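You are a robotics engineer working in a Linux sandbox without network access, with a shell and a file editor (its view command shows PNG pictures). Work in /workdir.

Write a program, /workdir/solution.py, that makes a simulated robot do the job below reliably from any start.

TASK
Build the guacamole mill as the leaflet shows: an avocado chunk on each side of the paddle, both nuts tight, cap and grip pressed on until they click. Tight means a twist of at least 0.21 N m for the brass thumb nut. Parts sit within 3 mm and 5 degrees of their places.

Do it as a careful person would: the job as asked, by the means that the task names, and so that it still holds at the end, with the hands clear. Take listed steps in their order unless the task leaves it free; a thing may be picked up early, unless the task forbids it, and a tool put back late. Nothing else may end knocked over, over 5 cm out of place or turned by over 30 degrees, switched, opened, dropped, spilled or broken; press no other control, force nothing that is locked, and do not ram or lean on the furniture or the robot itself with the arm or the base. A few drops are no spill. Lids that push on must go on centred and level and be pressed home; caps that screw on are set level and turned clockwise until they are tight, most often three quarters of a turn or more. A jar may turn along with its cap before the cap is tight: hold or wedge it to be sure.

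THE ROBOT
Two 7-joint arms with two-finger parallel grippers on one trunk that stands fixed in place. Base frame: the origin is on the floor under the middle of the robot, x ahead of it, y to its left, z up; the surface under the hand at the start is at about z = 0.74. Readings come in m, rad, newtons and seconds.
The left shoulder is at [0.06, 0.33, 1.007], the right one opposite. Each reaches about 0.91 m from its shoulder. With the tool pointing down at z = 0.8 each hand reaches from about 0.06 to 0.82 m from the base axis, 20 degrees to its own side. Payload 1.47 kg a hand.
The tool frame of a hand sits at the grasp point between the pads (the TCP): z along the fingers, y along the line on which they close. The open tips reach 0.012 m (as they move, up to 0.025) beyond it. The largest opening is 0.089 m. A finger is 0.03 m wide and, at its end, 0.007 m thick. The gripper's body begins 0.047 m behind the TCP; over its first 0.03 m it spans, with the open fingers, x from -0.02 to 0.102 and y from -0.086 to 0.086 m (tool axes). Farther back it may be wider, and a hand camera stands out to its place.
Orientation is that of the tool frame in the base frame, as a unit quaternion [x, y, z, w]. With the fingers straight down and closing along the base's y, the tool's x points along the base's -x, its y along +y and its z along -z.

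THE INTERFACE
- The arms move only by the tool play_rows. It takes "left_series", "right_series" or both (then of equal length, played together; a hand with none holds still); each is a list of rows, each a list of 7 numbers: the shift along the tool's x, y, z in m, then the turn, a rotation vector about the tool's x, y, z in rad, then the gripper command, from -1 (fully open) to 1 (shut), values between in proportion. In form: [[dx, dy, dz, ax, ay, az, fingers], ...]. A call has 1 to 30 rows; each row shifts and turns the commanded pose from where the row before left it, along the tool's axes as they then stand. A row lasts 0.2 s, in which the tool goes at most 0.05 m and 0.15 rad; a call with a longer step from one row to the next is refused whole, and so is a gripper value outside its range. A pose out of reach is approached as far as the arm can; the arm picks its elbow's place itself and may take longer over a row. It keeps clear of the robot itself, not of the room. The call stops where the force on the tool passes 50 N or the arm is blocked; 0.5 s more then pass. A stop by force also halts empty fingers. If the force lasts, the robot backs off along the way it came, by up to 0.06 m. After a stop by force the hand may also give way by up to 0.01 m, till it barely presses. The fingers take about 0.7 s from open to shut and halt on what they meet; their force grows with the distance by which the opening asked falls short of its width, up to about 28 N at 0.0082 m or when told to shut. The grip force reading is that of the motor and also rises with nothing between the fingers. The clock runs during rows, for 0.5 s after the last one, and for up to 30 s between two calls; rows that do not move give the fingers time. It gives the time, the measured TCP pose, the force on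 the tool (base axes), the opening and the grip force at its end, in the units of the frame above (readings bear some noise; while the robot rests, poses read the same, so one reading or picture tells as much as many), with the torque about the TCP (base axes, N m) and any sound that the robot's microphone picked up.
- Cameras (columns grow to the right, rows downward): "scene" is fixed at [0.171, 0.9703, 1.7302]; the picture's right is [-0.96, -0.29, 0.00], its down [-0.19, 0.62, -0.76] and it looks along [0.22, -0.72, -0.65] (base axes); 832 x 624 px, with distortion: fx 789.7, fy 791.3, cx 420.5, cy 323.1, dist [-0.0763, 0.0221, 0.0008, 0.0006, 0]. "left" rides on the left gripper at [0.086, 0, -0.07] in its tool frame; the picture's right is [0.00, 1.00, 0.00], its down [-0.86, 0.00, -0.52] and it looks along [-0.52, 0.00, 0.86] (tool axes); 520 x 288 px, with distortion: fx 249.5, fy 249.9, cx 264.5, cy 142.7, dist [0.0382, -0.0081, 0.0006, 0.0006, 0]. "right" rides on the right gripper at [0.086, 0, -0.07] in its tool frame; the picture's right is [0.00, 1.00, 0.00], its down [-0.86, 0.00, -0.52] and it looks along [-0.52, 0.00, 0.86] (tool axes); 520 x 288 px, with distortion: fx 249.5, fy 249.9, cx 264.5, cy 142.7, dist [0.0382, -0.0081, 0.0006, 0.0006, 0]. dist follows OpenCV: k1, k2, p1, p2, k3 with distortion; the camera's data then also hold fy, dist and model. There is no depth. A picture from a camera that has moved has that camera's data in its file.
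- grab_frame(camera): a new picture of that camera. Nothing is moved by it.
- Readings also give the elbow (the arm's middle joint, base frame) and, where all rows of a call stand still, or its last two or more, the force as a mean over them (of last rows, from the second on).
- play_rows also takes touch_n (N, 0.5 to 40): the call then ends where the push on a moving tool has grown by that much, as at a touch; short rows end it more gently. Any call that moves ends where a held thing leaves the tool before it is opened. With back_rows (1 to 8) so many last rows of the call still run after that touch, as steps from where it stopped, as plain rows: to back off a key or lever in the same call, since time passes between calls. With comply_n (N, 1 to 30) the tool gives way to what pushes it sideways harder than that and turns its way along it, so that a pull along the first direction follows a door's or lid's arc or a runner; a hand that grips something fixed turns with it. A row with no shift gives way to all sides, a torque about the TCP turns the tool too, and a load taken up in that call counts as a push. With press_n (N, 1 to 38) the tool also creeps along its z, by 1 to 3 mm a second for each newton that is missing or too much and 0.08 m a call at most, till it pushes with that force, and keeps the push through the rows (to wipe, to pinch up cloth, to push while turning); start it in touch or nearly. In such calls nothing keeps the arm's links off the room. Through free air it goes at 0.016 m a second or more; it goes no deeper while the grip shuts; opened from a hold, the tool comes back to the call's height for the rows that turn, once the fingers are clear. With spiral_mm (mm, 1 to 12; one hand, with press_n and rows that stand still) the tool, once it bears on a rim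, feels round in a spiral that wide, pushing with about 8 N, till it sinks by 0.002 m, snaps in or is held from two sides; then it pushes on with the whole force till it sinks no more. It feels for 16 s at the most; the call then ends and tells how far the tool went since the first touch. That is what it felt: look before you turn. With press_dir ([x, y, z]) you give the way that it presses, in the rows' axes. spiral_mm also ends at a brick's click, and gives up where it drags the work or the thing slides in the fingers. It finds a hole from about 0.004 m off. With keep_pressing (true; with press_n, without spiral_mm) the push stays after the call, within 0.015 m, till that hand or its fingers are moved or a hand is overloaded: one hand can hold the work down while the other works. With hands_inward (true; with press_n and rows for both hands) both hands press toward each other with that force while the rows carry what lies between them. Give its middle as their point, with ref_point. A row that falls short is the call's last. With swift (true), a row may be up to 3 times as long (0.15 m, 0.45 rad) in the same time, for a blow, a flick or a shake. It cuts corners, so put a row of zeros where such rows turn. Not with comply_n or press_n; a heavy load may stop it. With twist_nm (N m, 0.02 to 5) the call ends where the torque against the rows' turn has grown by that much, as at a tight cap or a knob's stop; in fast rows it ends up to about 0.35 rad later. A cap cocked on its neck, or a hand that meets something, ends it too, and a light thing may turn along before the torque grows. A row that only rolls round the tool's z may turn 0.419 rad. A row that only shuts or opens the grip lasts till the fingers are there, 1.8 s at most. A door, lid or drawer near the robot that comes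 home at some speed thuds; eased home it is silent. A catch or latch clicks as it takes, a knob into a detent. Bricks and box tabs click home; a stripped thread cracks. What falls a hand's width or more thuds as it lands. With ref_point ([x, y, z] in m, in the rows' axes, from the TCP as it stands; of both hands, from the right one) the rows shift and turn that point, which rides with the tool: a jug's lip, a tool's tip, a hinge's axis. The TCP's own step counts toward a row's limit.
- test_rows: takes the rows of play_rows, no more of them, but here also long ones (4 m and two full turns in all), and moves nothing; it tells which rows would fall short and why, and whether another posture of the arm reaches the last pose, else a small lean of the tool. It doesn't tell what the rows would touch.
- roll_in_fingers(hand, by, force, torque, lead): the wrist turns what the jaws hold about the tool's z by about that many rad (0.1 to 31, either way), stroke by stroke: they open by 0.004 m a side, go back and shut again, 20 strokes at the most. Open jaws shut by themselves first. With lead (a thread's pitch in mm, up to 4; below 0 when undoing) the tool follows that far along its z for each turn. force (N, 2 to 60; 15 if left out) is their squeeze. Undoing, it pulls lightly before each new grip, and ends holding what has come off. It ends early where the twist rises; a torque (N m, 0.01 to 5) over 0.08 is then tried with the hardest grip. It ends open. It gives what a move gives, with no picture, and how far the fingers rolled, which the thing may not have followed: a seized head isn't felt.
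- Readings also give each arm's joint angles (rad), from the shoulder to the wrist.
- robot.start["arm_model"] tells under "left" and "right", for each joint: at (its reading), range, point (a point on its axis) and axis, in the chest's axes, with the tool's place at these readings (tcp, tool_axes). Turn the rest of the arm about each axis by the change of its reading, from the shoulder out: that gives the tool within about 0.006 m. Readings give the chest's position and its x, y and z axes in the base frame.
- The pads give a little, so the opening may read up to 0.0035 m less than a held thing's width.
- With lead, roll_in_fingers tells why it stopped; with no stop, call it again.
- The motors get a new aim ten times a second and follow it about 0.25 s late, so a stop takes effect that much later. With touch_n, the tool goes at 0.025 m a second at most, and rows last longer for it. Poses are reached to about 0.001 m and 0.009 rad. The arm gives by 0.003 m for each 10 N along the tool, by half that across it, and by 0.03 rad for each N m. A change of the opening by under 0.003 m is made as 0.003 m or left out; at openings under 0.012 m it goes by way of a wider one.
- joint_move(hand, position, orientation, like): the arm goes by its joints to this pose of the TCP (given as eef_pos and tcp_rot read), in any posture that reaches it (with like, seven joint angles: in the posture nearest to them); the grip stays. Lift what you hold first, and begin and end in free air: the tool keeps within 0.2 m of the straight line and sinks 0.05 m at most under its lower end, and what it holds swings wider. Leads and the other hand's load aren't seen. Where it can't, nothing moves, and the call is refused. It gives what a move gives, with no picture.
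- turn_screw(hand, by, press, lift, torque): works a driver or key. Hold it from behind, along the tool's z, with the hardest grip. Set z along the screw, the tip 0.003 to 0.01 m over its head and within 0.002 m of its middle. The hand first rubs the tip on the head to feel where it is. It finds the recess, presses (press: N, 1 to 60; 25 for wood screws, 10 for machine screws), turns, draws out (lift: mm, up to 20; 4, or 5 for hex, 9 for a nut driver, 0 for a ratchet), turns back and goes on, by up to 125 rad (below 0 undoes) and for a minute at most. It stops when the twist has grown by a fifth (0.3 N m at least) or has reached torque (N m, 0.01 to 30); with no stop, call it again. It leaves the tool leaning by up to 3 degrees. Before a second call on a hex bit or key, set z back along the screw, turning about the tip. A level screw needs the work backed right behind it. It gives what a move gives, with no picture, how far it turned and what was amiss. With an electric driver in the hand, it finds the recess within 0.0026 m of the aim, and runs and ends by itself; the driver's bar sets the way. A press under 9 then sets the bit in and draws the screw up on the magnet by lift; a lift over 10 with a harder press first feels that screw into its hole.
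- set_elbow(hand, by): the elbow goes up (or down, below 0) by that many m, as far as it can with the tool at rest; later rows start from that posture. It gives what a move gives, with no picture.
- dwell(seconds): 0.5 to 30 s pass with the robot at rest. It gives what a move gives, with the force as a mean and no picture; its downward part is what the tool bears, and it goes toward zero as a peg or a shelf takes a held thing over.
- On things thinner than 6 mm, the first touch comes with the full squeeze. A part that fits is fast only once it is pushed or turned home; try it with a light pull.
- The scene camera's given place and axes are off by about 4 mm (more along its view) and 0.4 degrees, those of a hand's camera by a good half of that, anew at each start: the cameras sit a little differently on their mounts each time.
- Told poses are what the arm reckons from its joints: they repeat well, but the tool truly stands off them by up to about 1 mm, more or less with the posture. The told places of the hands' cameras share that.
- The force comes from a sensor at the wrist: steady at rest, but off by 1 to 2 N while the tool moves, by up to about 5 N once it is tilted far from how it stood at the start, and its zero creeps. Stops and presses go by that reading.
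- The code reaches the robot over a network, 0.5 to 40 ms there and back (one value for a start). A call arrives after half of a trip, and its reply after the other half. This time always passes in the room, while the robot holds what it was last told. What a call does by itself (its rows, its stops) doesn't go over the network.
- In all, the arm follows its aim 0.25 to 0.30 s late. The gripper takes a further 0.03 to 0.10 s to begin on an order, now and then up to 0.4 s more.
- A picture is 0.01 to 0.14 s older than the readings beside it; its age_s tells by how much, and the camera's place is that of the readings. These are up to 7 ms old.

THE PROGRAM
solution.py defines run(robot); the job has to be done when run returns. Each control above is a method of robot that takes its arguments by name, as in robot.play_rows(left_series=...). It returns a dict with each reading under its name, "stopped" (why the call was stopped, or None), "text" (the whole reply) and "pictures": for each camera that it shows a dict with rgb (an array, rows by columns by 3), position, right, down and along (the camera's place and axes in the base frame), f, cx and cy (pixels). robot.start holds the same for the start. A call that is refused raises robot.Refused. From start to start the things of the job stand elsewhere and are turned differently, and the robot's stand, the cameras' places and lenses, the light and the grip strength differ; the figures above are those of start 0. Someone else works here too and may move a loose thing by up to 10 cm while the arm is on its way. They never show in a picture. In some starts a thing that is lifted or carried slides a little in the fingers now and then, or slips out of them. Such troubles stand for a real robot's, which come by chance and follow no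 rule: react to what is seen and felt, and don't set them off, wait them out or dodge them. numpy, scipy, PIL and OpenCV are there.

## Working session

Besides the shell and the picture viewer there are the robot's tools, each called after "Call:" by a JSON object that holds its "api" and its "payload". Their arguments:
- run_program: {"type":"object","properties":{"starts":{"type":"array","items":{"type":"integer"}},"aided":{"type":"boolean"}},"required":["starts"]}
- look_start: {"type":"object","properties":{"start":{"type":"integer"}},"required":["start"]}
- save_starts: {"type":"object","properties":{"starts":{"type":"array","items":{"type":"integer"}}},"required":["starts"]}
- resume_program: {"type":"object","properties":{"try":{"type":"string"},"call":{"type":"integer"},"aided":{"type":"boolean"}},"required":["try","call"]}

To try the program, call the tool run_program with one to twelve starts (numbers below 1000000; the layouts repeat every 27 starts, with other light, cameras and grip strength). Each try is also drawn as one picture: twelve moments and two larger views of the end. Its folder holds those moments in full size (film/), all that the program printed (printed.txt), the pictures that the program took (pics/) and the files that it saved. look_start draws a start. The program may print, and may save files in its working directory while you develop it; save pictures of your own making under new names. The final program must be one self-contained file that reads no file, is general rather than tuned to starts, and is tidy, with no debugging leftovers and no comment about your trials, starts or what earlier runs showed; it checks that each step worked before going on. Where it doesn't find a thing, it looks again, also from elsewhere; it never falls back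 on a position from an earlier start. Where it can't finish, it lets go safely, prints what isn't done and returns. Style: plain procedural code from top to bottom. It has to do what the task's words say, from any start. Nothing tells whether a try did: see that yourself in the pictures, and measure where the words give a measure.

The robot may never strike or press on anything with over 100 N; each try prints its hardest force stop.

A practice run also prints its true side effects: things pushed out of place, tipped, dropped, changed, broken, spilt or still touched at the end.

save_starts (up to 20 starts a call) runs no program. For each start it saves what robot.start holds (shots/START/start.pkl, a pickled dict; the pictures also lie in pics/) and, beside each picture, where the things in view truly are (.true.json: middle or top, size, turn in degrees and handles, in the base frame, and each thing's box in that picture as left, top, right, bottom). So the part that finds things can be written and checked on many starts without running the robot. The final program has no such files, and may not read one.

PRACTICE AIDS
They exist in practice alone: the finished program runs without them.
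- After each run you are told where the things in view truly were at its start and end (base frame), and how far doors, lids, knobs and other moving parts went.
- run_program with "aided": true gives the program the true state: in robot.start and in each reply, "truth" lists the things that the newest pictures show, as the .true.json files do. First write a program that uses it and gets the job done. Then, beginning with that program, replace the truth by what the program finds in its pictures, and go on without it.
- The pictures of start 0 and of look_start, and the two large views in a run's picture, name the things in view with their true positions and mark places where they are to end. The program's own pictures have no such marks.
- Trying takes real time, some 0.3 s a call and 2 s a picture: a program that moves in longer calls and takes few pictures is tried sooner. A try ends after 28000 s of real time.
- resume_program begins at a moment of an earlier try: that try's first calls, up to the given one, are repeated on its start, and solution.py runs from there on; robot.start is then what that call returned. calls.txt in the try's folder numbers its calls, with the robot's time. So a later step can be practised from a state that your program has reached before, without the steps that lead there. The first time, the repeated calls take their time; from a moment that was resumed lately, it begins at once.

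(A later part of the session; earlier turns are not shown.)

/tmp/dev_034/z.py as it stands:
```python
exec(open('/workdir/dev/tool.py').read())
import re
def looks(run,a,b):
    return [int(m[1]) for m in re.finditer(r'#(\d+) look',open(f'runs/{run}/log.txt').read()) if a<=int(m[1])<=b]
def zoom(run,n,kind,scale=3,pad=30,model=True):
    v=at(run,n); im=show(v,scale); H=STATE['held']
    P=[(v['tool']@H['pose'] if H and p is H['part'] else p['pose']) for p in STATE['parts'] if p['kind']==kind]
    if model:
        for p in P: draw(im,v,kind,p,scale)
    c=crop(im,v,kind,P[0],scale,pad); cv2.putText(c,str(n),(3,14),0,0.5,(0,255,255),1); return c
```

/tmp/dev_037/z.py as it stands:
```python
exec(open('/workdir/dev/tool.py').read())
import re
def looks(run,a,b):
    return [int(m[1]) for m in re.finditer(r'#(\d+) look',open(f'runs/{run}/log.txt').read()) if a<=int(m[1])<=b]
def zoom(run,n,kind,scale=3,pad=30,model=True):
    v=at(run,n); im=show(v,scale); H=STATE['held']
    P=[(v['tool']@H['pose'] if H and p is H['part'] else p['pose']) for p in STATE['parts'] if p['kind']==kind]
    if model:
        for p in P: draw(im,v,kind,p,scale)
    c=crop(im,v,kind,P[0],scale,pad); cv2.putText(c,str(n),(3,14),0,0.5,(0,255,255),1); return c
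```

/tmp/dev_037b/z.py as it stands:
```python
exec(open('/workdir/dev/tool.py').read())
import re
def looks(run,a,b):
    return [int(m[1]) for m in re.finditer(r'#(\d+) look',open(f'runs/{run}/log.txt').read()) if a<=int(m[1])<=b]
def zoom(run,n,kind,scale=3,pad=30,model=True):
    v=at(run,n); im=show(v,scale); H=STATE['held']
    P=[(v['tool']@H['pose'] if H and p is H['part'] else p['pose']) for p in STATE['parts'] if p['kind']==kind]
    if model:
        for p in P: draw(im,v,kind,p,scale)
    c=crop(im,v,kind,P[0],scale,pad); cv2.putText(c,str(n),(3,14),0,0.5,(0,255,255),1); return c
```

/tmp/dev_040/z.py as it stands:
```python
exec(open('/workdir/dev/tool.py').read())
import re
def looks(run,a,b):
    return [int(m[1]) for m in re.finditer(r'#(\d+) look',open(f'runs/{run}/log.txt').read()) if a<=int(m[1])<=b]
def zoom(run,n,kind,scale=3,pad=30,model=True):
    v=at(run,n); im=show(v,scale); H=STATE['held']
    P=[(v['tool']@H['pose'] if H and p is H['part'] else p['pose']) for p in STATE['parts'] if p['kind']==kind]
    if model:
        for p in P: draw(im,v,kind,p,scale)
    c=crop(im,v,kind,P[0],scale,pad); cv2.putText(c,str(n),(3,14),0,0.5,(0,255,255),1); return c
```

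View /workdir/m.png

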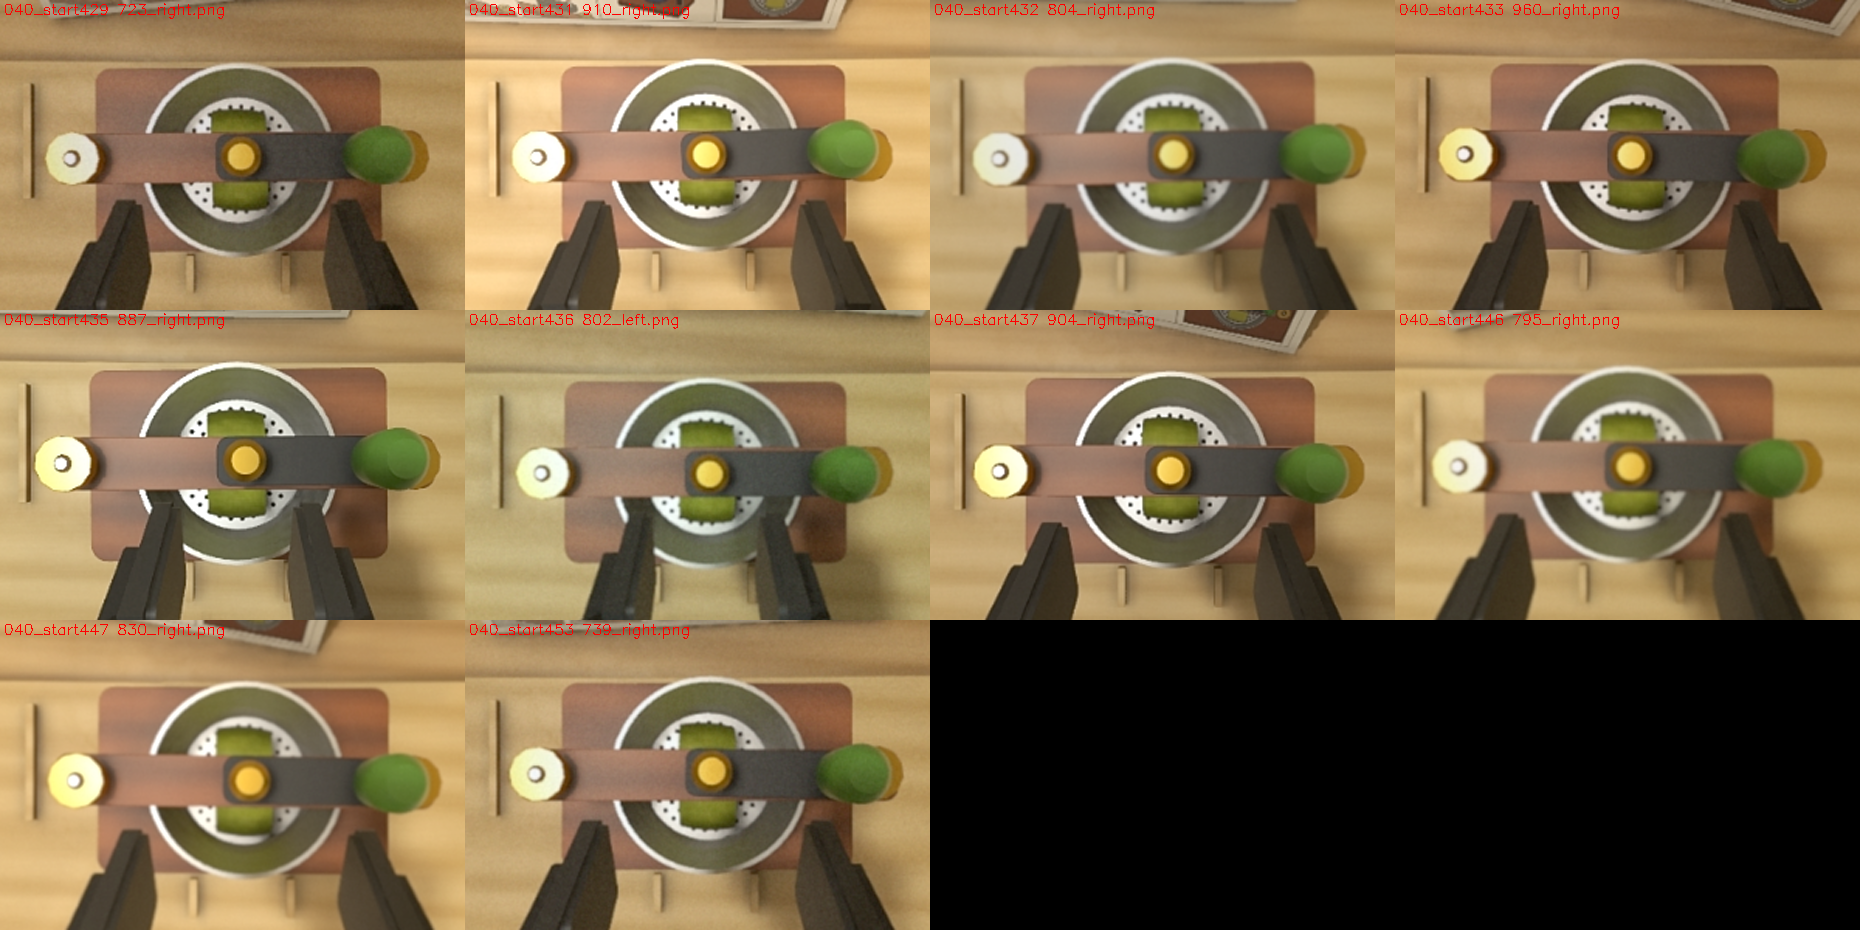

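View /workdir/runs/040_start430/film.png

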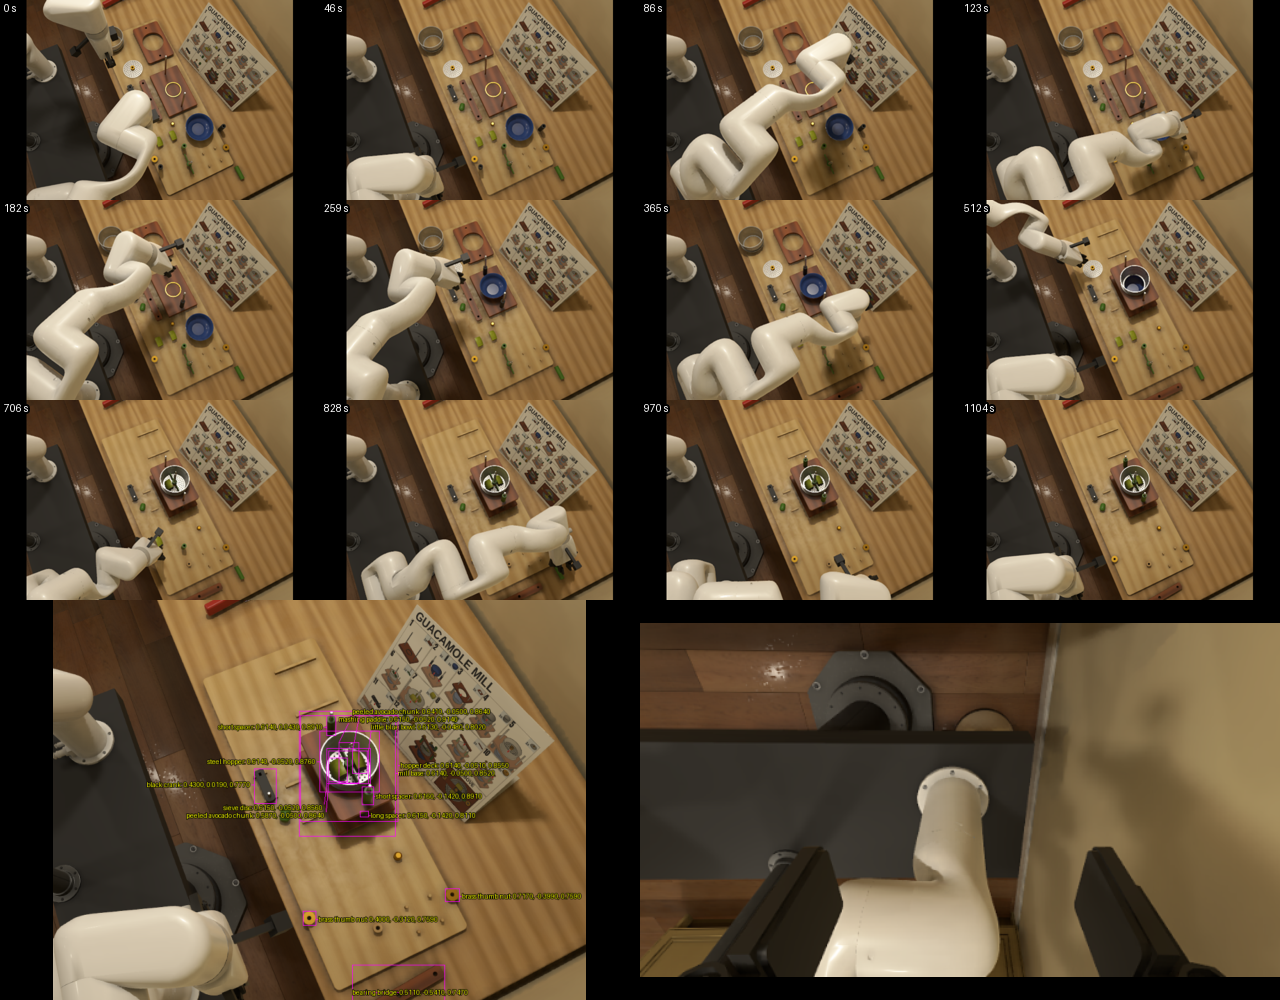

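View /workdir/runs/040_start434/film.png

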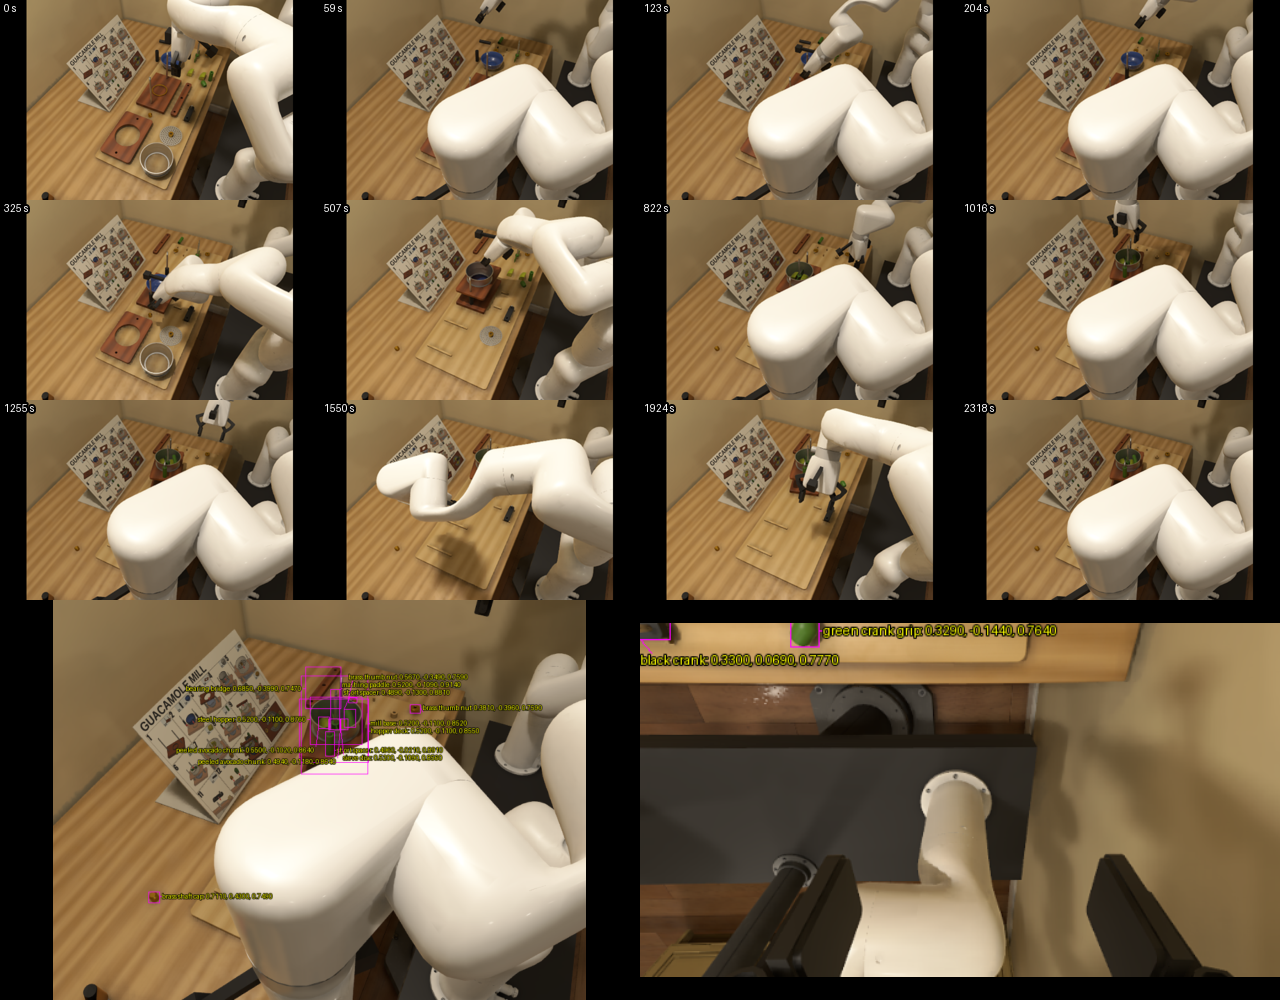

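```bash
cd /workdir && cat dev/60_routes.py dev/75_job.py
```

```text
# ---------------------------------------------------------------- finding room for the hand

PARKED = {'right': frame([0.26, -0.35, 1.14], pointing_down(0)), 'left': frame([0.26, 0.56, 1.14], pointing_down(0.8))}
# The pegs and the paddle's socket on the board, a fence before the things at the table's far left, and its near edge.
FIXTURES = np.vstack([*[lathe((4, 0), (4, 13), x=x, y=y) for x in (-5, 55) for y in (-330, -390)],
                      lathe((11, 0), (11, 16), x=-85, y=-345), slab(500, 1, 0, 100, y=545, spacing=12),
                      slab(1, 1100, -13, -12)[::2] + X * TABLE_EDGE])
# How to look at a spot, in order of choice: the camera's dip in degrees, and how much farther off it stays.
STEEP = ((90, 0), (90, 0.04), (78, 0), (90, 0.08), (78, 0.06), (90, 0.13), (64, 0), (64, 0.08))
SLANTING = ((55, 0), (62, 0), (55, 0.04), (62, 0.05), (55, 0.09), (62, 0.1))
AHEAD = np.radians([0, -15, 15, -30, 30, -50, 50, -90, 90])
# The room round the mill into which someone may push it while a hand is on its way.
MILL_YARD = slab(300, 380, 0, 220, corner=75, spacing=20)
COLUMNS = [lathe((70, 700), (70, 1000), x=x / MM, y=y / MM)[::3] for x, y in SHOULDERS.values()]


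def hand_boxes(opening):
    """The hand as boxes (low corner, high corner) in the tool's axes; the first four are its pads."""
    half, tip = opening / 2 / MM, tip_reach(opening) / MM
    finger = np.array([[[-15, half, tip - 11], [15, half + 7.5, tip]], [[-16, half, tip - 45], [16, half + 13.5, tip - 11]],
                       [[-13, half, tip - 55], [13, half + 24, tip - 45]], [[-13, half, tip - 66], [13, half + 38, tip - 55]],
                       [[-8, half + 10, -85], [8, 52 + 0.76 * half, tip - 63]]])
    fingers = np.stack([finger, np.sort(finger * [1, -1, 1], axis=1)], 1).reshape(-1, 2, 3)
    return MM * np.concatenate([fingers, [
        [[-24, -53, -70], [24, 53, -47]], [[-31, -53, -110], [31, 53, -70]], [[-40, -55, -230], [40, 55, -110]],
        [[-58, -18, -120], [-30, 18, -77]], [[73, -14, -100], [111, 14, -63]],
        [[55, -7, -112], [80, 7, -85]], [[30, -7, -130], [55, 7, -100]]]])


def box_corners(boxes):
    return np.stack([boxes[:, pick, [0, 1, 2]] for pick in np.ndindex(2, 2, 2)], 1).reshape(-1, 3)


def gap_to(points, pose, boxes):
    """The least distance from some points to boxes that ride on a pose, up to 5 cm."""
    local = apply(inverse(pose), points).astype(np.float32)
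    local = local[((local > boxes[:, 0].min(0) - 0.05) & (local < boxes[:, 1].max(0) + 0.05)).all(1)]
    gaps = [np.maximum(np.maximum(low - local, local - high), 0) for low, high in boxes.astype(np.float32)]
    return np.sqrt(min((gap * gap).sum(1).min(initial=0.0025) for gap in gaps))


def to_wall(points):
    return apply(inverse(STATE['bench']), points)[..., 1] - WALL


def headroom(poses, boxes):
    """For each pose, the least distance of boxes that ride on it from the bench, and from the wall less a margin."""
    points = box_corners(boxes) @ poses[:, :3, :3].transpose(0, 2, 1) + poses[:, None, :3, 3]
    off_table = apply(inverse(STATE['bench']), points)[..., 0] < TABLE_EDGE - 3 * MM
    return np.minimum(points[..., 2] - ground(points) + 0.015 * off_table, to_wall(points) - 0.008).min(1)


def bulk_of(part):
    """The points of a part that the hand keeps clear of; a spacer on its side may be rolled away a little."""
    points = body_of(part)
    if 'spacer' in part['kind'] and lean_of(part['pose']) > 80:
        aside = unit(np.cross(part['pose'][:3, 2], Z))
        points -= 0.3 * np.outer((points - middle_of(part)) @ aside, aside)
    return points


def obstacles(*but):
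    """Points on all that stands on the bench, but for some parts."""
    rim = slab(*(BOARD_HIGH - BOARD_LOW) / MM, 0, 0)[::2] + [*(BOARD_LOW + BOARD_HIGH) / 2, 0]
    rim = rim[np.isclose(rim[:, :2], BOARD_LOW).any(1) | np.isclose(rim[:, :2], BOARD_HIGH).any(1)]
    points = np.vstack([apply(STATE['bench'], np.vstack([FIXTURES, rim])), *STATE['battens'], *COLUMNS,
                        *[bulk_of(part) for part in STATE['parts'] if not any(part is other for other in but)]])
    return points[np.unique(np.round(points / 0.003) @ [1e6, 1e3, 1], return_index=True)[1]]


def other_hand(hand):
    return HANDS[hand == 'right']


def arm_balls(hand, angles):
    """For rows of joint angles: the middles of the balls that stand for elbow, forearm and wrist."""
    joints = arm_frames(hand, angles)[1]
    return np.stack([joints[:, 3], (joints[:, 3] + joints[:, 4]) / 2, joints[:, 4], joints[:, 6]], 1)


@functools.cache
def parked_arm(hand):
    """Points in a parked arm from its shoulder on, and in the room under its hand, from where the other arm could not rise."""
    angles = postures(hand, [PARKED[hand]])[0]
    shoulder = arm_frames(hand, angles)[1][0, 0]
    return cKDTree([shoulder, *arm_balls(hand, angles)[0], *PARKED[hand][:3, 3] + np.outer([0.06, -0.06, -0.18], Z)])


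def arm_gaps(hand, angles, points):
    """For rows of joint angles: the least distance of forearm and wrist from some points, the wall and the other arm."""
    balls, radii = arm_balls(hand, angles), np.array([0.1, 0.095, 0.095, 0.06])
    gaps = [cKDTree(points).query(balls, distance_upper_bound=0.16)[0], to_wall(balls) - [0.018, 0, 0, 0],
            parked_arm(other_hand(hand)).query(balls)[0] - 0.115]
    return (np.min(gaps, 0) - radii).min(1)


def judge(hand, poses, openings, points, rise, least=None):
    """What each tool pose costs, coming down on it from above: infinite if it is out of reach or has no room.

    Poses like one to which the arm did not find its way cost more."""
    least = least or STATE['least gap']
    poses, costs, shapes = np.array(poses), np.full(len(poses), np.inf), [hand_boxes(opening) for opening in openings]
    roomy = np.min([headroom(poses, boxes) for boxes in shapes], 0) > least
    if not roomy.any():
        return costs
    angles, good = postures(hand, poses)
    above, good_above = postures(hand, [shifted(pose, Z * rise) for pose in poses], angles)
    low_gaps, high_gaps = arm_gaps(hand, np.vstack([angles, above]), points).reshape(2, -1)
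    good &= good_above & (np.abs(above - angles).max(1) < 0.5 + 3 * rise) & (low_gaps > 0.005) & (high_gaps > -0.008)
    for index in np.flatnonzero(good & roomy):
        gap, height = min(0.05, to_wall(apply(poses[index], box_corners(shapes[0]))).min() / 2 - 0.007), 0.0
        while gap > least and height < rise + 0.004:
            here = gap_to(points, shifted(poses[index], Z * height), shapes[0])
            gap, height = min(gap, here + height / 20 * (here > least)), height + max(here, 0.004)
        if gap > least:
            wrist, stretch = np.abs(angles[index, 4:]), max(1.05 - above[index, 3], 0)
            costs[index] = (4 * np.exp(-gap / 0.005) + 0.3 * wrist[0] + 0.1 * wrist[2] ** 2 + 2 * (wrist[2] > 2.85)
                            + 3 * stretch + 3 * (stretch > 0.33))
    for goal in STATE['missed'][hand]:
        alike = np.einsum('nij,ij->n', poses[:, :3, :3], goal[:3, :3]) > 2.4
        costs += 7 * (alike & (np.linalg.norm(poses[:, :2, 3] - goal[:2, 3], axis=1) < 0.12))
    return costs


def arm_stays_clear(hand, path, points, at_a_pinch):
    """Whether the arm has room in some postures; at a pinch, one that is too near to something only has to come no nearer."""
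    now, *gaps = arm_gaps(hand, np.vstack([reading(hand, 'joint angles'), path]), points)
    return min(gaps) > (min(-0.01, now - 0.002) if at_a_pinch else -0.01)


def route_is_clear(hand, stations, points, margin):
    """Whether the hand and its load stay clear while the joints go evenly from each posture to the next."""
    path = np.vstack([np.linspace(a, b, int(np.abs(b - a).max() / (0.012 + 2 * margin)) + 2)
                      for a, b in zip(stations, stations[1:])])
    poses = arm_frames(hand, path)[0]
    shapes = [(np.eye(4), hand_boxes(float(reading(hand, 'width'))))]
    if STATE['held']:
        body = KINDS[STATE['held']['part']['kind']]['body']
        strips = np.array_split(body[body[:, 1].argsort()], 8)
        shapes.append((STATE['held']['pose'], np.array([[strip.min(0), strip.max(0)] for strip in strips])))
    return (all(headroom(poses @ place, boxes).min() > margin for place, boxes in shapes)
            and all(gap_to(points, pose @ place, boxes) > margin
                    for pose in poses[np.argsort(poses[:, 2, 3])] for place, boxes in shapes)
            and arm_stays_clear(hand, path, points, at_a_pinch=margin < 0.012))


def stations_over(hand, pose, angles, points, margin):
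    """The clear poses at and straight over a pose that the arm reaches from its posture there, each with its posture.

    On its way up the arm lets its third joint go back to the middle."""
    poses = [shifted(pose, Z * rise) for rise in np.arange(11) * 0.025]
    above, good = postures(hand, poses, angles * (np.arange(7) != 2))
    above[0], good[0] = angles, True
    return [station for station, within in zip(zip(poses, above), np.cumprod(good))
            if within and route_is_clear(hand, [station[1]] * 2, points, margin)]


def passes_between(hand, start, goal):
    """Poses with postures by way of which a route may go: over either end and drawn in or leaning out, and high up."""
    poses = []
    for pose in (goal, start):
        inward = unit([*(SHOULDERS[hand] - pose[:2, 3]), 0])
        poses += [frame(pose[:3, 3] + inward * back + Z * up, turn(np.cross(Z, inward) * lean) @ pose[:3, :3])
                  for back, up, lean in ((0.06, 0.06, 0), (0.12, 0.1, 0), (0, 0.07, 0.3), (0, 0.11, 0.5))]
        poses += [frame([x, y * np.sign(SHOULDERS[hand][1]), 1.14], pose[:3, :3]) for x, y in ((0.5, 0.15), (0.4, 0.3))]
    return [(pose, angles) for pose, angles, good in zip(poses, *postures(hand, poses)) if good]


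def find_route(hand, goal, points, margin, detour):
    """A clear route from straight over the tool to straight over a pose, as poses with postures, or None."""
    def is_clear(one, other):
        return route_is_clear(hand, [one[1], other[1]], points, margin)

    ends = stations_over(hand, goal, postures(hand, [goal])[0][0], points, margin)
    starts = ends and stations_over(hand, STATE['aim'][hand], reading(hand, 'joint angles'), points, margin)
    rungs = {tuple(sum(pose[2, 3] < height for pose, _ in ladder[:-1]) for ladder in (starts, ends))
             for height in np.arange(0.75, 1.3, 0.025)} if starts else ()
    for up, down in sorted(rungs):
        if is_clear(starts[up], ends[down]):
            return [starts[up], ends[down]]
    passes, tails = passes_between(hand, STATE['aim'][hand], goal) if starts and detour else [], [[end] for end in ends[::-3]]
    while passes and tails:
        links = [next((tail for tail in tails if is_clear(way, tail[0])), None) for way in passes]
        tails = [[way, *tail] for way, tail in zip(passes, links) if tail]
        passes = [way for way, tail in zip(passes, links) if not tail]
        route = next(([start, *tail] for tail in tails for start in starts[::-3] if is_clear(start, tail[0])), None)
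        if route:
            return route
    return None


def swing_in_legs(hand, goal, angles):
    """Swings the arm to a posture in short legs, over which it strays less from the even way."""
    now = reading(hand, 'joint angles')
    length = np.linalg.norm(np.diff(arm_frames(hand, np.linspace(now, angles, 9))[0][:, :3, 3], axis=0), axis=1).sum()
    steps = np.linspace(now, angles, int(length / 0.14) + 2)[1:]
    for pose, step in zip([*arm_frames(hand, steps)[0][:-1], goal], steps):
        swing_to(hand, pose, step)


def travel(hand, goal):
    """Takes the tool to a pose: straight up, across by the joints, straight down; near the mill, from high up and slowly."""
    other = other_hand(hand)
    if np.linalg.norm(STATE['aim'][other][:3, 3] - PARKED[other][:3, 3]) > 0.01 and goal is not PARKED[hand]:
        travel(other, PARKED[other])
    points, yard = obstacles(*[STATE['held']['part']] if STATE['held'] else []), apply(placed('base')[0]['pose'], MILL_YARD)
    roomy = find_route(hand, goal, np.vstack([points, yard]), 0.04, False)
    route = roomy or find_route(hand, goal, np.vstack([points, yard]), 0.014, False)
    for margin, detour in ((0.02, False), (0.01, False), (0.015, True), (0.005, True), (0.0005, True)):
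        route = route or find_route(hand, goal, points, margin, detour)
    if not route:
        STATE['missed'][hand].append(goal)
        raise Setback(f'no clear route for the {hand} hand')
    near_mill = not route_is_clear(hand, postures(hand, [goal] * 2)[0], yard, 0.014)
    log('route', bool(roomy), len(route))
    if route[0][0][2, 3] > STATE['aim'][hand][2, 3]:
        go(hand, route[0][0], stride=0.03)
    for pose, angles in route[1:]:
        (swing_to if roomy else swing_in_legs)(hand, pose, angles)
    if route[-1][0][2, 3] > goal[2, 3]:
        go(hand, goal, **{'stride': 0.005, 'touch_n': 8} if near_mill else {'stride': 0.03})


def hands_for(spot):
    """The hands that may work at a spot, the handier one first."""
    return ('left', 'right') if spot[1] > STATE['bench'][1, 3] + 0.12 else ('right', 'left')[:1 + (spot[1] > -0.2)]


def view_of(spot, distance, headings=None, hand=None, vantages=STEEP):
    """Takes a picture of a spot from the handiest place, with the camera toward one of some headings, the first if it can."""
    points, choices = obstacles(), np.arange(12) * np.pi / 6 if headings is None else headings
    for hand in [hand] if hand else hands_for(spot):
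        for dip, further in vantages:
            axes = [pointing_down(angle, np.radians(dip - 90) + CAMERA_DIP) for angle in choices]
            poses = [frame(spot - tool @ apply(CAMERA_MOUNT, Z * (distance + further)), tool) for tool in axes]
            costs = judge(hand, poses, [float(reading(hand, 'width'))], points, 0.02, least=0.022)
            costs += 0 if headings is None else 2 * np.abs(wrap(headings - headings[0], np.pi))
            if np.isfinite(costs.min()):
                travel(hand, poses[costs.argmin()])
                return look(hand)
    raise Setback('there is no place to look from')


# ---------------------------------------------------------------- the steps

def put_in(kind, choice):
    """Brings a loose part of a kind to its place, or first makes that possible."""
    part, views = find(kind, choice)
    plan = plan_pick(part, GRIPS[kind], free_seats(kind))
    if plan is None:
        return set_aside(in_the_way(part) or part)
    log('plan', plan['hand'], round(plan['cost'], 2), plan['opening'], 'tool lean %.0f' % (180 - lean_of(plan['stand'] @ plan['grip']['pose'])))
    guide = PLACES[kind][0]
    if placed(guide)[0].get('seen by') != plan['hand']:
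        inspect(plan['hand'], [guide])
    take(part, plan, views)
    install(carry_to(free_seats(kind)))


def install(seat):
    STATE['heard'] = ''
    lower_into(seat)
    fasten(seat)
    let_go(seat)


def put_right(part):
    """Takes hold of a part in the mill again: a nut, the crank or the cap to work it there, another to set it down better."""
    kind = part['kind']
    seats = [seat for seat in free_seats(kind, part) if seat['place'] == part['place']]
    plan = plan_pick(part, GRIPS[kind], seats)
    part['mended'] = part.get('mended', 0) + 1
    if plan is None and kind in ('nut', 'cap'):
        raise Setback(f'there is no way to take hold of the {kind} again')
    if plan is None:
        print(f'The {kind} stays a little off its place.')
        part['home'] = True
    elif kind in ('nut', 'crank', 'cap'):
        seize(part, plan)
        STATE['heard'], STATE['held']['seat'] = '', seats[0]
        fasten(seats[0])
        let_go(seats[0])
    else:
        take(part, plan)
        install(carry_to(seats))


def is_astray(part):
    """Whether a part that nothing guides into its place sits too far off it."""
    place = places(part['kind'])[part['place']]
    turned = abs(wrap(heading_of(part['pose']) - heading_of(place), np.pi)) * (KINDS[part['kind']]['turns'] < 3)
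    off = np.linalg.norm(part['pose'][:2, 3] - place[:2, 3])
    log('off', part['kind'], round(off, 4), round(np.degrees(turned), 1))
    most_off, most_turned = {'bowl': (2.8, 9), 'paddle': (9, 3), 'chunk': (4, 8), 'crank': (9, 2.5)}.get(part['kind'], (15, 90))
    return off > most_off * MM or turned > np.radians(most_turned)


def lies_elsewhere(part):
    """Looks over the bench for a part that does not show in its place."""
    kind, count = part['kind'], len(loose(part['kind']))
    forget(part)
    search(kind)
    if sum(other['score'] > SURE for other in loose(kind)) > count:
        return True
    STATE['parts'] = [other for other in STATE['parts'] if other['placed'] or other['score'] > SURE] + [part]
    return False


def review(part):
    """Looks at a part that was let go in the mill, and does what it still needs."""
    kind = part['kind']
    inspect(part['hand'], [kind])
    if part['score'] < SEEN and not (part['felt'] or part.get('fast')):
        inspect(part['hand'], [kind], heading=np.pi / 2)
        if part['score'] < SEEN and lies_elsewhere(part):
            return
    if not part.get('fast') and (kind in ('nut', 'cap') or is_astray(part) and part.get('mended', 0) < 2):
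        put_right(part)
    else:
        part['home'] = True


def advance(kind, choice):
    """Does the next thing that the step for a kind of part needs."""
    waiting = [part for part in placed(kind) if not part['home']]
    if waiting:
        review(waiting[0])
    elif kind == 'grip' and placed(kind):
        squeeze_grip(placed(kind)[0])
    elif kind == 'deck' and (part := under_deck()):
        set_aside(part)
    else:
        put_in(kind, choice)


def look_for_fallen(part, spot):
    """Finds a part again that left the fingers at a spot: under that spot, or else anywhere on the bench."""
    STATE.update(held=None, plan=None)
    forget(part)
    attempt(search_round, part['kind'], np.array([*spot[:2], BOARD_TOP + 0.04]))
    if is_missing(part['kind']):
        search(part['kind'])


def recover():
    """After a setback: returns what a hand still holds, gives up what it has lost, and doubts the mill's place."""
    held, plan = STATE['held'], STATE['plan']
    if plan:
        plan['grip']['cost'] += 1
        STATE['failed'][plan['kind'], plan['hand']] += 1
    for part in STATE['parts']:
        part.pop('seen by', None)
    if held and is_held():
        put_back()
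    elif held:
        seat = held['seat']
        off = held_pose()[:3, 3] - seat['pose'][:3, 3]
        if 'place' in seat and np.linalg.norm(off[:2]) < 5 * MM and off[2] < max([0.012, *seat['catches']]):
            let_go(seat)
        else:
            look_for_fallen(held['part'], held_pose()[:3, 3])
    STATE.update(held=None, plan=None)


def undone():
    """The kinds of parts that are not yet all home, in the leaflet's order. The grip is pressed once the cap holds the crank."""
    if 'pop' in STATE['heard']:
        STATE['heard'] = ''
        for part in placed('cap'):
            part.update(fast=False, home=False)
    kinds = [kind for kind in PLACES if sum(part['home'] for part in placed(kind)) < KINDS[kind]['count']]
    return kinds + [part['kind'] for part in placed('grip') if part['home'] and not part.get('fast')]


def attempt(action, *arguments):
    """Does something; returns whether it went without a setback."""
    try:
        action(*arguments)
        return True
    except (Setback, ValueError, cv2.error) as setback:
        print(f'Setback: {setback}.')
        log('SETBACK', setback, '' if isinstance(setback, Setback) else _tb.format_exc())
        peek('right')
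        peek('left')
        return False


def run(robot):
    get_ready(robot)
    tries, setbacks = collections.Counter(), collections.Counter()
    ready = attempt(take_stock)
    while ready and undone():
        kind = undone()[0]
        tries[kind] += 1
        STATE['least gap'] = (1.5 if tries[kind] < 8 and setbacks[kind] < 2 else 0.6) * MM
        if tries[kind] > 28 or setbacks[kind] > 9:
            break
        log(checkpoint(kind))
        if STATE['held'] or not attempt(advance, kind, setbacks[kind]):
            setbacks[kind] += 1
            attempt(recover)
    if STATE['held']:
        attempt(recover)
    for hand in HANDS if ready else ():
        attempt(travel, hand, PARKED[hand])
    print(f"Not done: {', '.join(undone())}." if undone() else 'The mill is built.')
```

```bash
cd /workdir && cat runs/040_start430/printed.txt; grep -n "" runs/040_start430/calls.txt | sed -n 440,520p | cut -c1-200; cat /tmp/p415.py; cat /tmp/fb.py
```

```text
Setback: the right hand was stopped in row 4 (right hand): the held thing left the tool; the commanded pose is now the measured one.
Setback: there is no place to look from.
Setback: no clear route for the right hand.
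Setback: no clear route for the right hand.
Setback: no clear route for the right hand.
Setback: no clear route for the right hand.
Setback: no clear route for the right hand.
Setback: no clear route for the right hand.
Setback: no clear route for the right hand.
Setback: no clear route for the right hand.
Setback: no clear route for the right hand.
Not done: bridge, nut, crank, grip, cap.
440:440 818.0 s grab_frame
441:441 819.2 s play_rows
442:442 820.8 s joint_move
443:443 822.9 s play_rows
444:444 822.9 s grab_frame
445:445 827.5 s joint_move
446:446 828.3 s play_rows
447:447 829.2 s play_rows
448:448 829.3 s grab_frame
449:449 830.3 s play_rows
450:450 832.2 s play_rows
451:451 834.2 s play_rows
452:452 835.1 s play_rows
453:453 835.1 s grab_frame
454:454 836.5 s play_rows
455:455 837.9 s play_rows
456:456 841.2 s play_rows
457:457 847.8 s play_rows
458:458 854.4 s play_rows
459:459 856.9 s play_rows
460:460 859.7 s play_rows
461:461 859.7 s grab_frame
462:462 860.9 s play_rows
463:463 862.1 s play_rows
464:464 862.8 s play_rows
465:465 863.8 s play_rows
466:466 870.3 s play_rows
467:467 871.6 s play_rows
468:468 872.5 s play_rows
469:469 873.5 s play_rows
470:470 874.5 s play_rows
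471:471 876.0 s play_rows
472:472 877.7 s play_rows
473:473 878.8 s play_rows
474:474 881.9 s joint_move
475:475 882.8 s play_rows
476:476 882.8 s grab_frame
477:477 884.2 s play_rows
478:478 886.7 s joint_move
479:479 889.0 s play_rows
480:480 889.0 s grab_frame
481:481 893.3 s joint_move
482:482 894.2 s play_rows
483:483 894.2 s grab_frame
484:484 895.4 s play_rows
485:485 897.4 s play_rows
486:486 899.3 s play_rows
487:487 900.3 s play_rows
488:488 900.3 s grab_frame
489:489 901.7 s play_rows
490:490 902.9 s play_rows
491:491 904.8 s joint_move
492:492 904.8 s grab_frame
493:493 906.3 s play_rows
494:494 909.1 s joint_move
495:495 909.8 s play_rows
496:496 911.2 s play_rows
497:497 911.2 s grab_frame
498:498 913.5 s joint_move
499:499 913.5 s grab_frame
500:500 914.6 s play_rows
501:501 919.5 s joint_move
502:502 920.3 s play_rows
503:503 920.3 s grab_frame
504:504 921.9 s joint_move
505:505 922.0 s grab_frame
506:506 925.8 s joint_move
507:507 929.2 s joint_move
508:508 930.5 s play_rows
509:509 930.5 s grab_frame
510:510 935.8 s joint_move
511:511 935.8 s grab_frame
512:512 939.3 s joint_move
513:513 942.5 s joint_move
514:514 942.5 s grab_frame
515:515 944.5 s joint_move
516:516 944.5 s grab_frame
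517:517 947.9 s joint_move
518:518 947.9 s grab_frame
519:519 950.0 s joint_move
520:520 950.0 s grab_frame
exec(open('/tmp/fb.py').read())
run=sys.argv[1]; get_ready(Fake(int(run.split('start')[1])%27))
P=pics(run,int(sys.argv[2]),int(sys.argv[3]))
tile([show(pv(f),float(sys.argv[4])) for n,f in P])
# replay of perception on the pictures of a final-build run
exec(open('/workdir/dev/z.py').read())
from PIL import Image
def pics(run,a=1,b=9999):
    fs=[(int(os.path.basename(f).split('_')[0]),f) for f in glob.glob(f'/workdir/runs/{run}/pics/*.png')]
    return [(n,f) for n,f in sorted(fs) if a<=n<=b and 'scene' not in f]
def pv(f,w=0.089):
    h=f[:-4].split('_')[-1]; d=json.load(open(f[:-4]+'.json')); d['rgb']=np.array(Image.open(f).convert('RGB'))
    v=make_view(h,d,w,STATE['mount'][h]); v['name']=f; v['rec']={'tag':''}; return v
def stock(run,verbose=True):
    global find_base,survey
    s=int(run.split('start')[1]); get_ready(Fake(s)); STATE.pop('bench',None)
    st=STATE['robot'].start['pictures']
    vs=[make_view(h,st[h],FULL_OPENING,STATE['mount'][h]) for h in HANDS]
    P=pics(run); k=0
    while 'bench' not in STATE:
        vs.append(pv(P[k][1])); k+=1
        for part in sort_out(sightings('base', vs) + sightings('deck', vs), []):
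            if part['kind'] == 'base' and part['score'] > 0.5:
                part.update(pose=part['pose'] @ frame(axes=turn(Z * np.pi * (part['pose'][0, 0] < 0))), placed=True)
                STATE['parts'], STATE['bench'] = [part], part['pose']; break
    n=sum(postures(hand,[overhead(apply(STATE['bench'],[x,y,0.39]),hd)])[1][0] for hand,x,y,hd in LOOKOUTS)
    first=vs[2:]; rest=[pv(f) for _,f in P[k:k+n]]
    fb,sv=find_base,survey
    find_base=lambda:first; survey=lambda:rest
    take_stock(); find_base,survey=fb,sv
    if verbose:
        for p in STATE['parts']: print('%-13s'%p['kind'],p['placed'],middle_of(p),'lean %.0f hd %.0f'%(lean_of(p['pose']),np.degrees(heading_of(p['pose']))),round(p['score'],2))
    return first+rest
```

Call:
{"api": "save_starts", "payload": {"starts": [430,434]}}

```text
shots/430: start.pkl, pics/000_scene.true.json, pics/000_right.true.json, pics/000_left.true.json
shots/434: start.pkl, pics/000_scene.true.json, pics/000_right.true.json, pics/000_left.true.json
```

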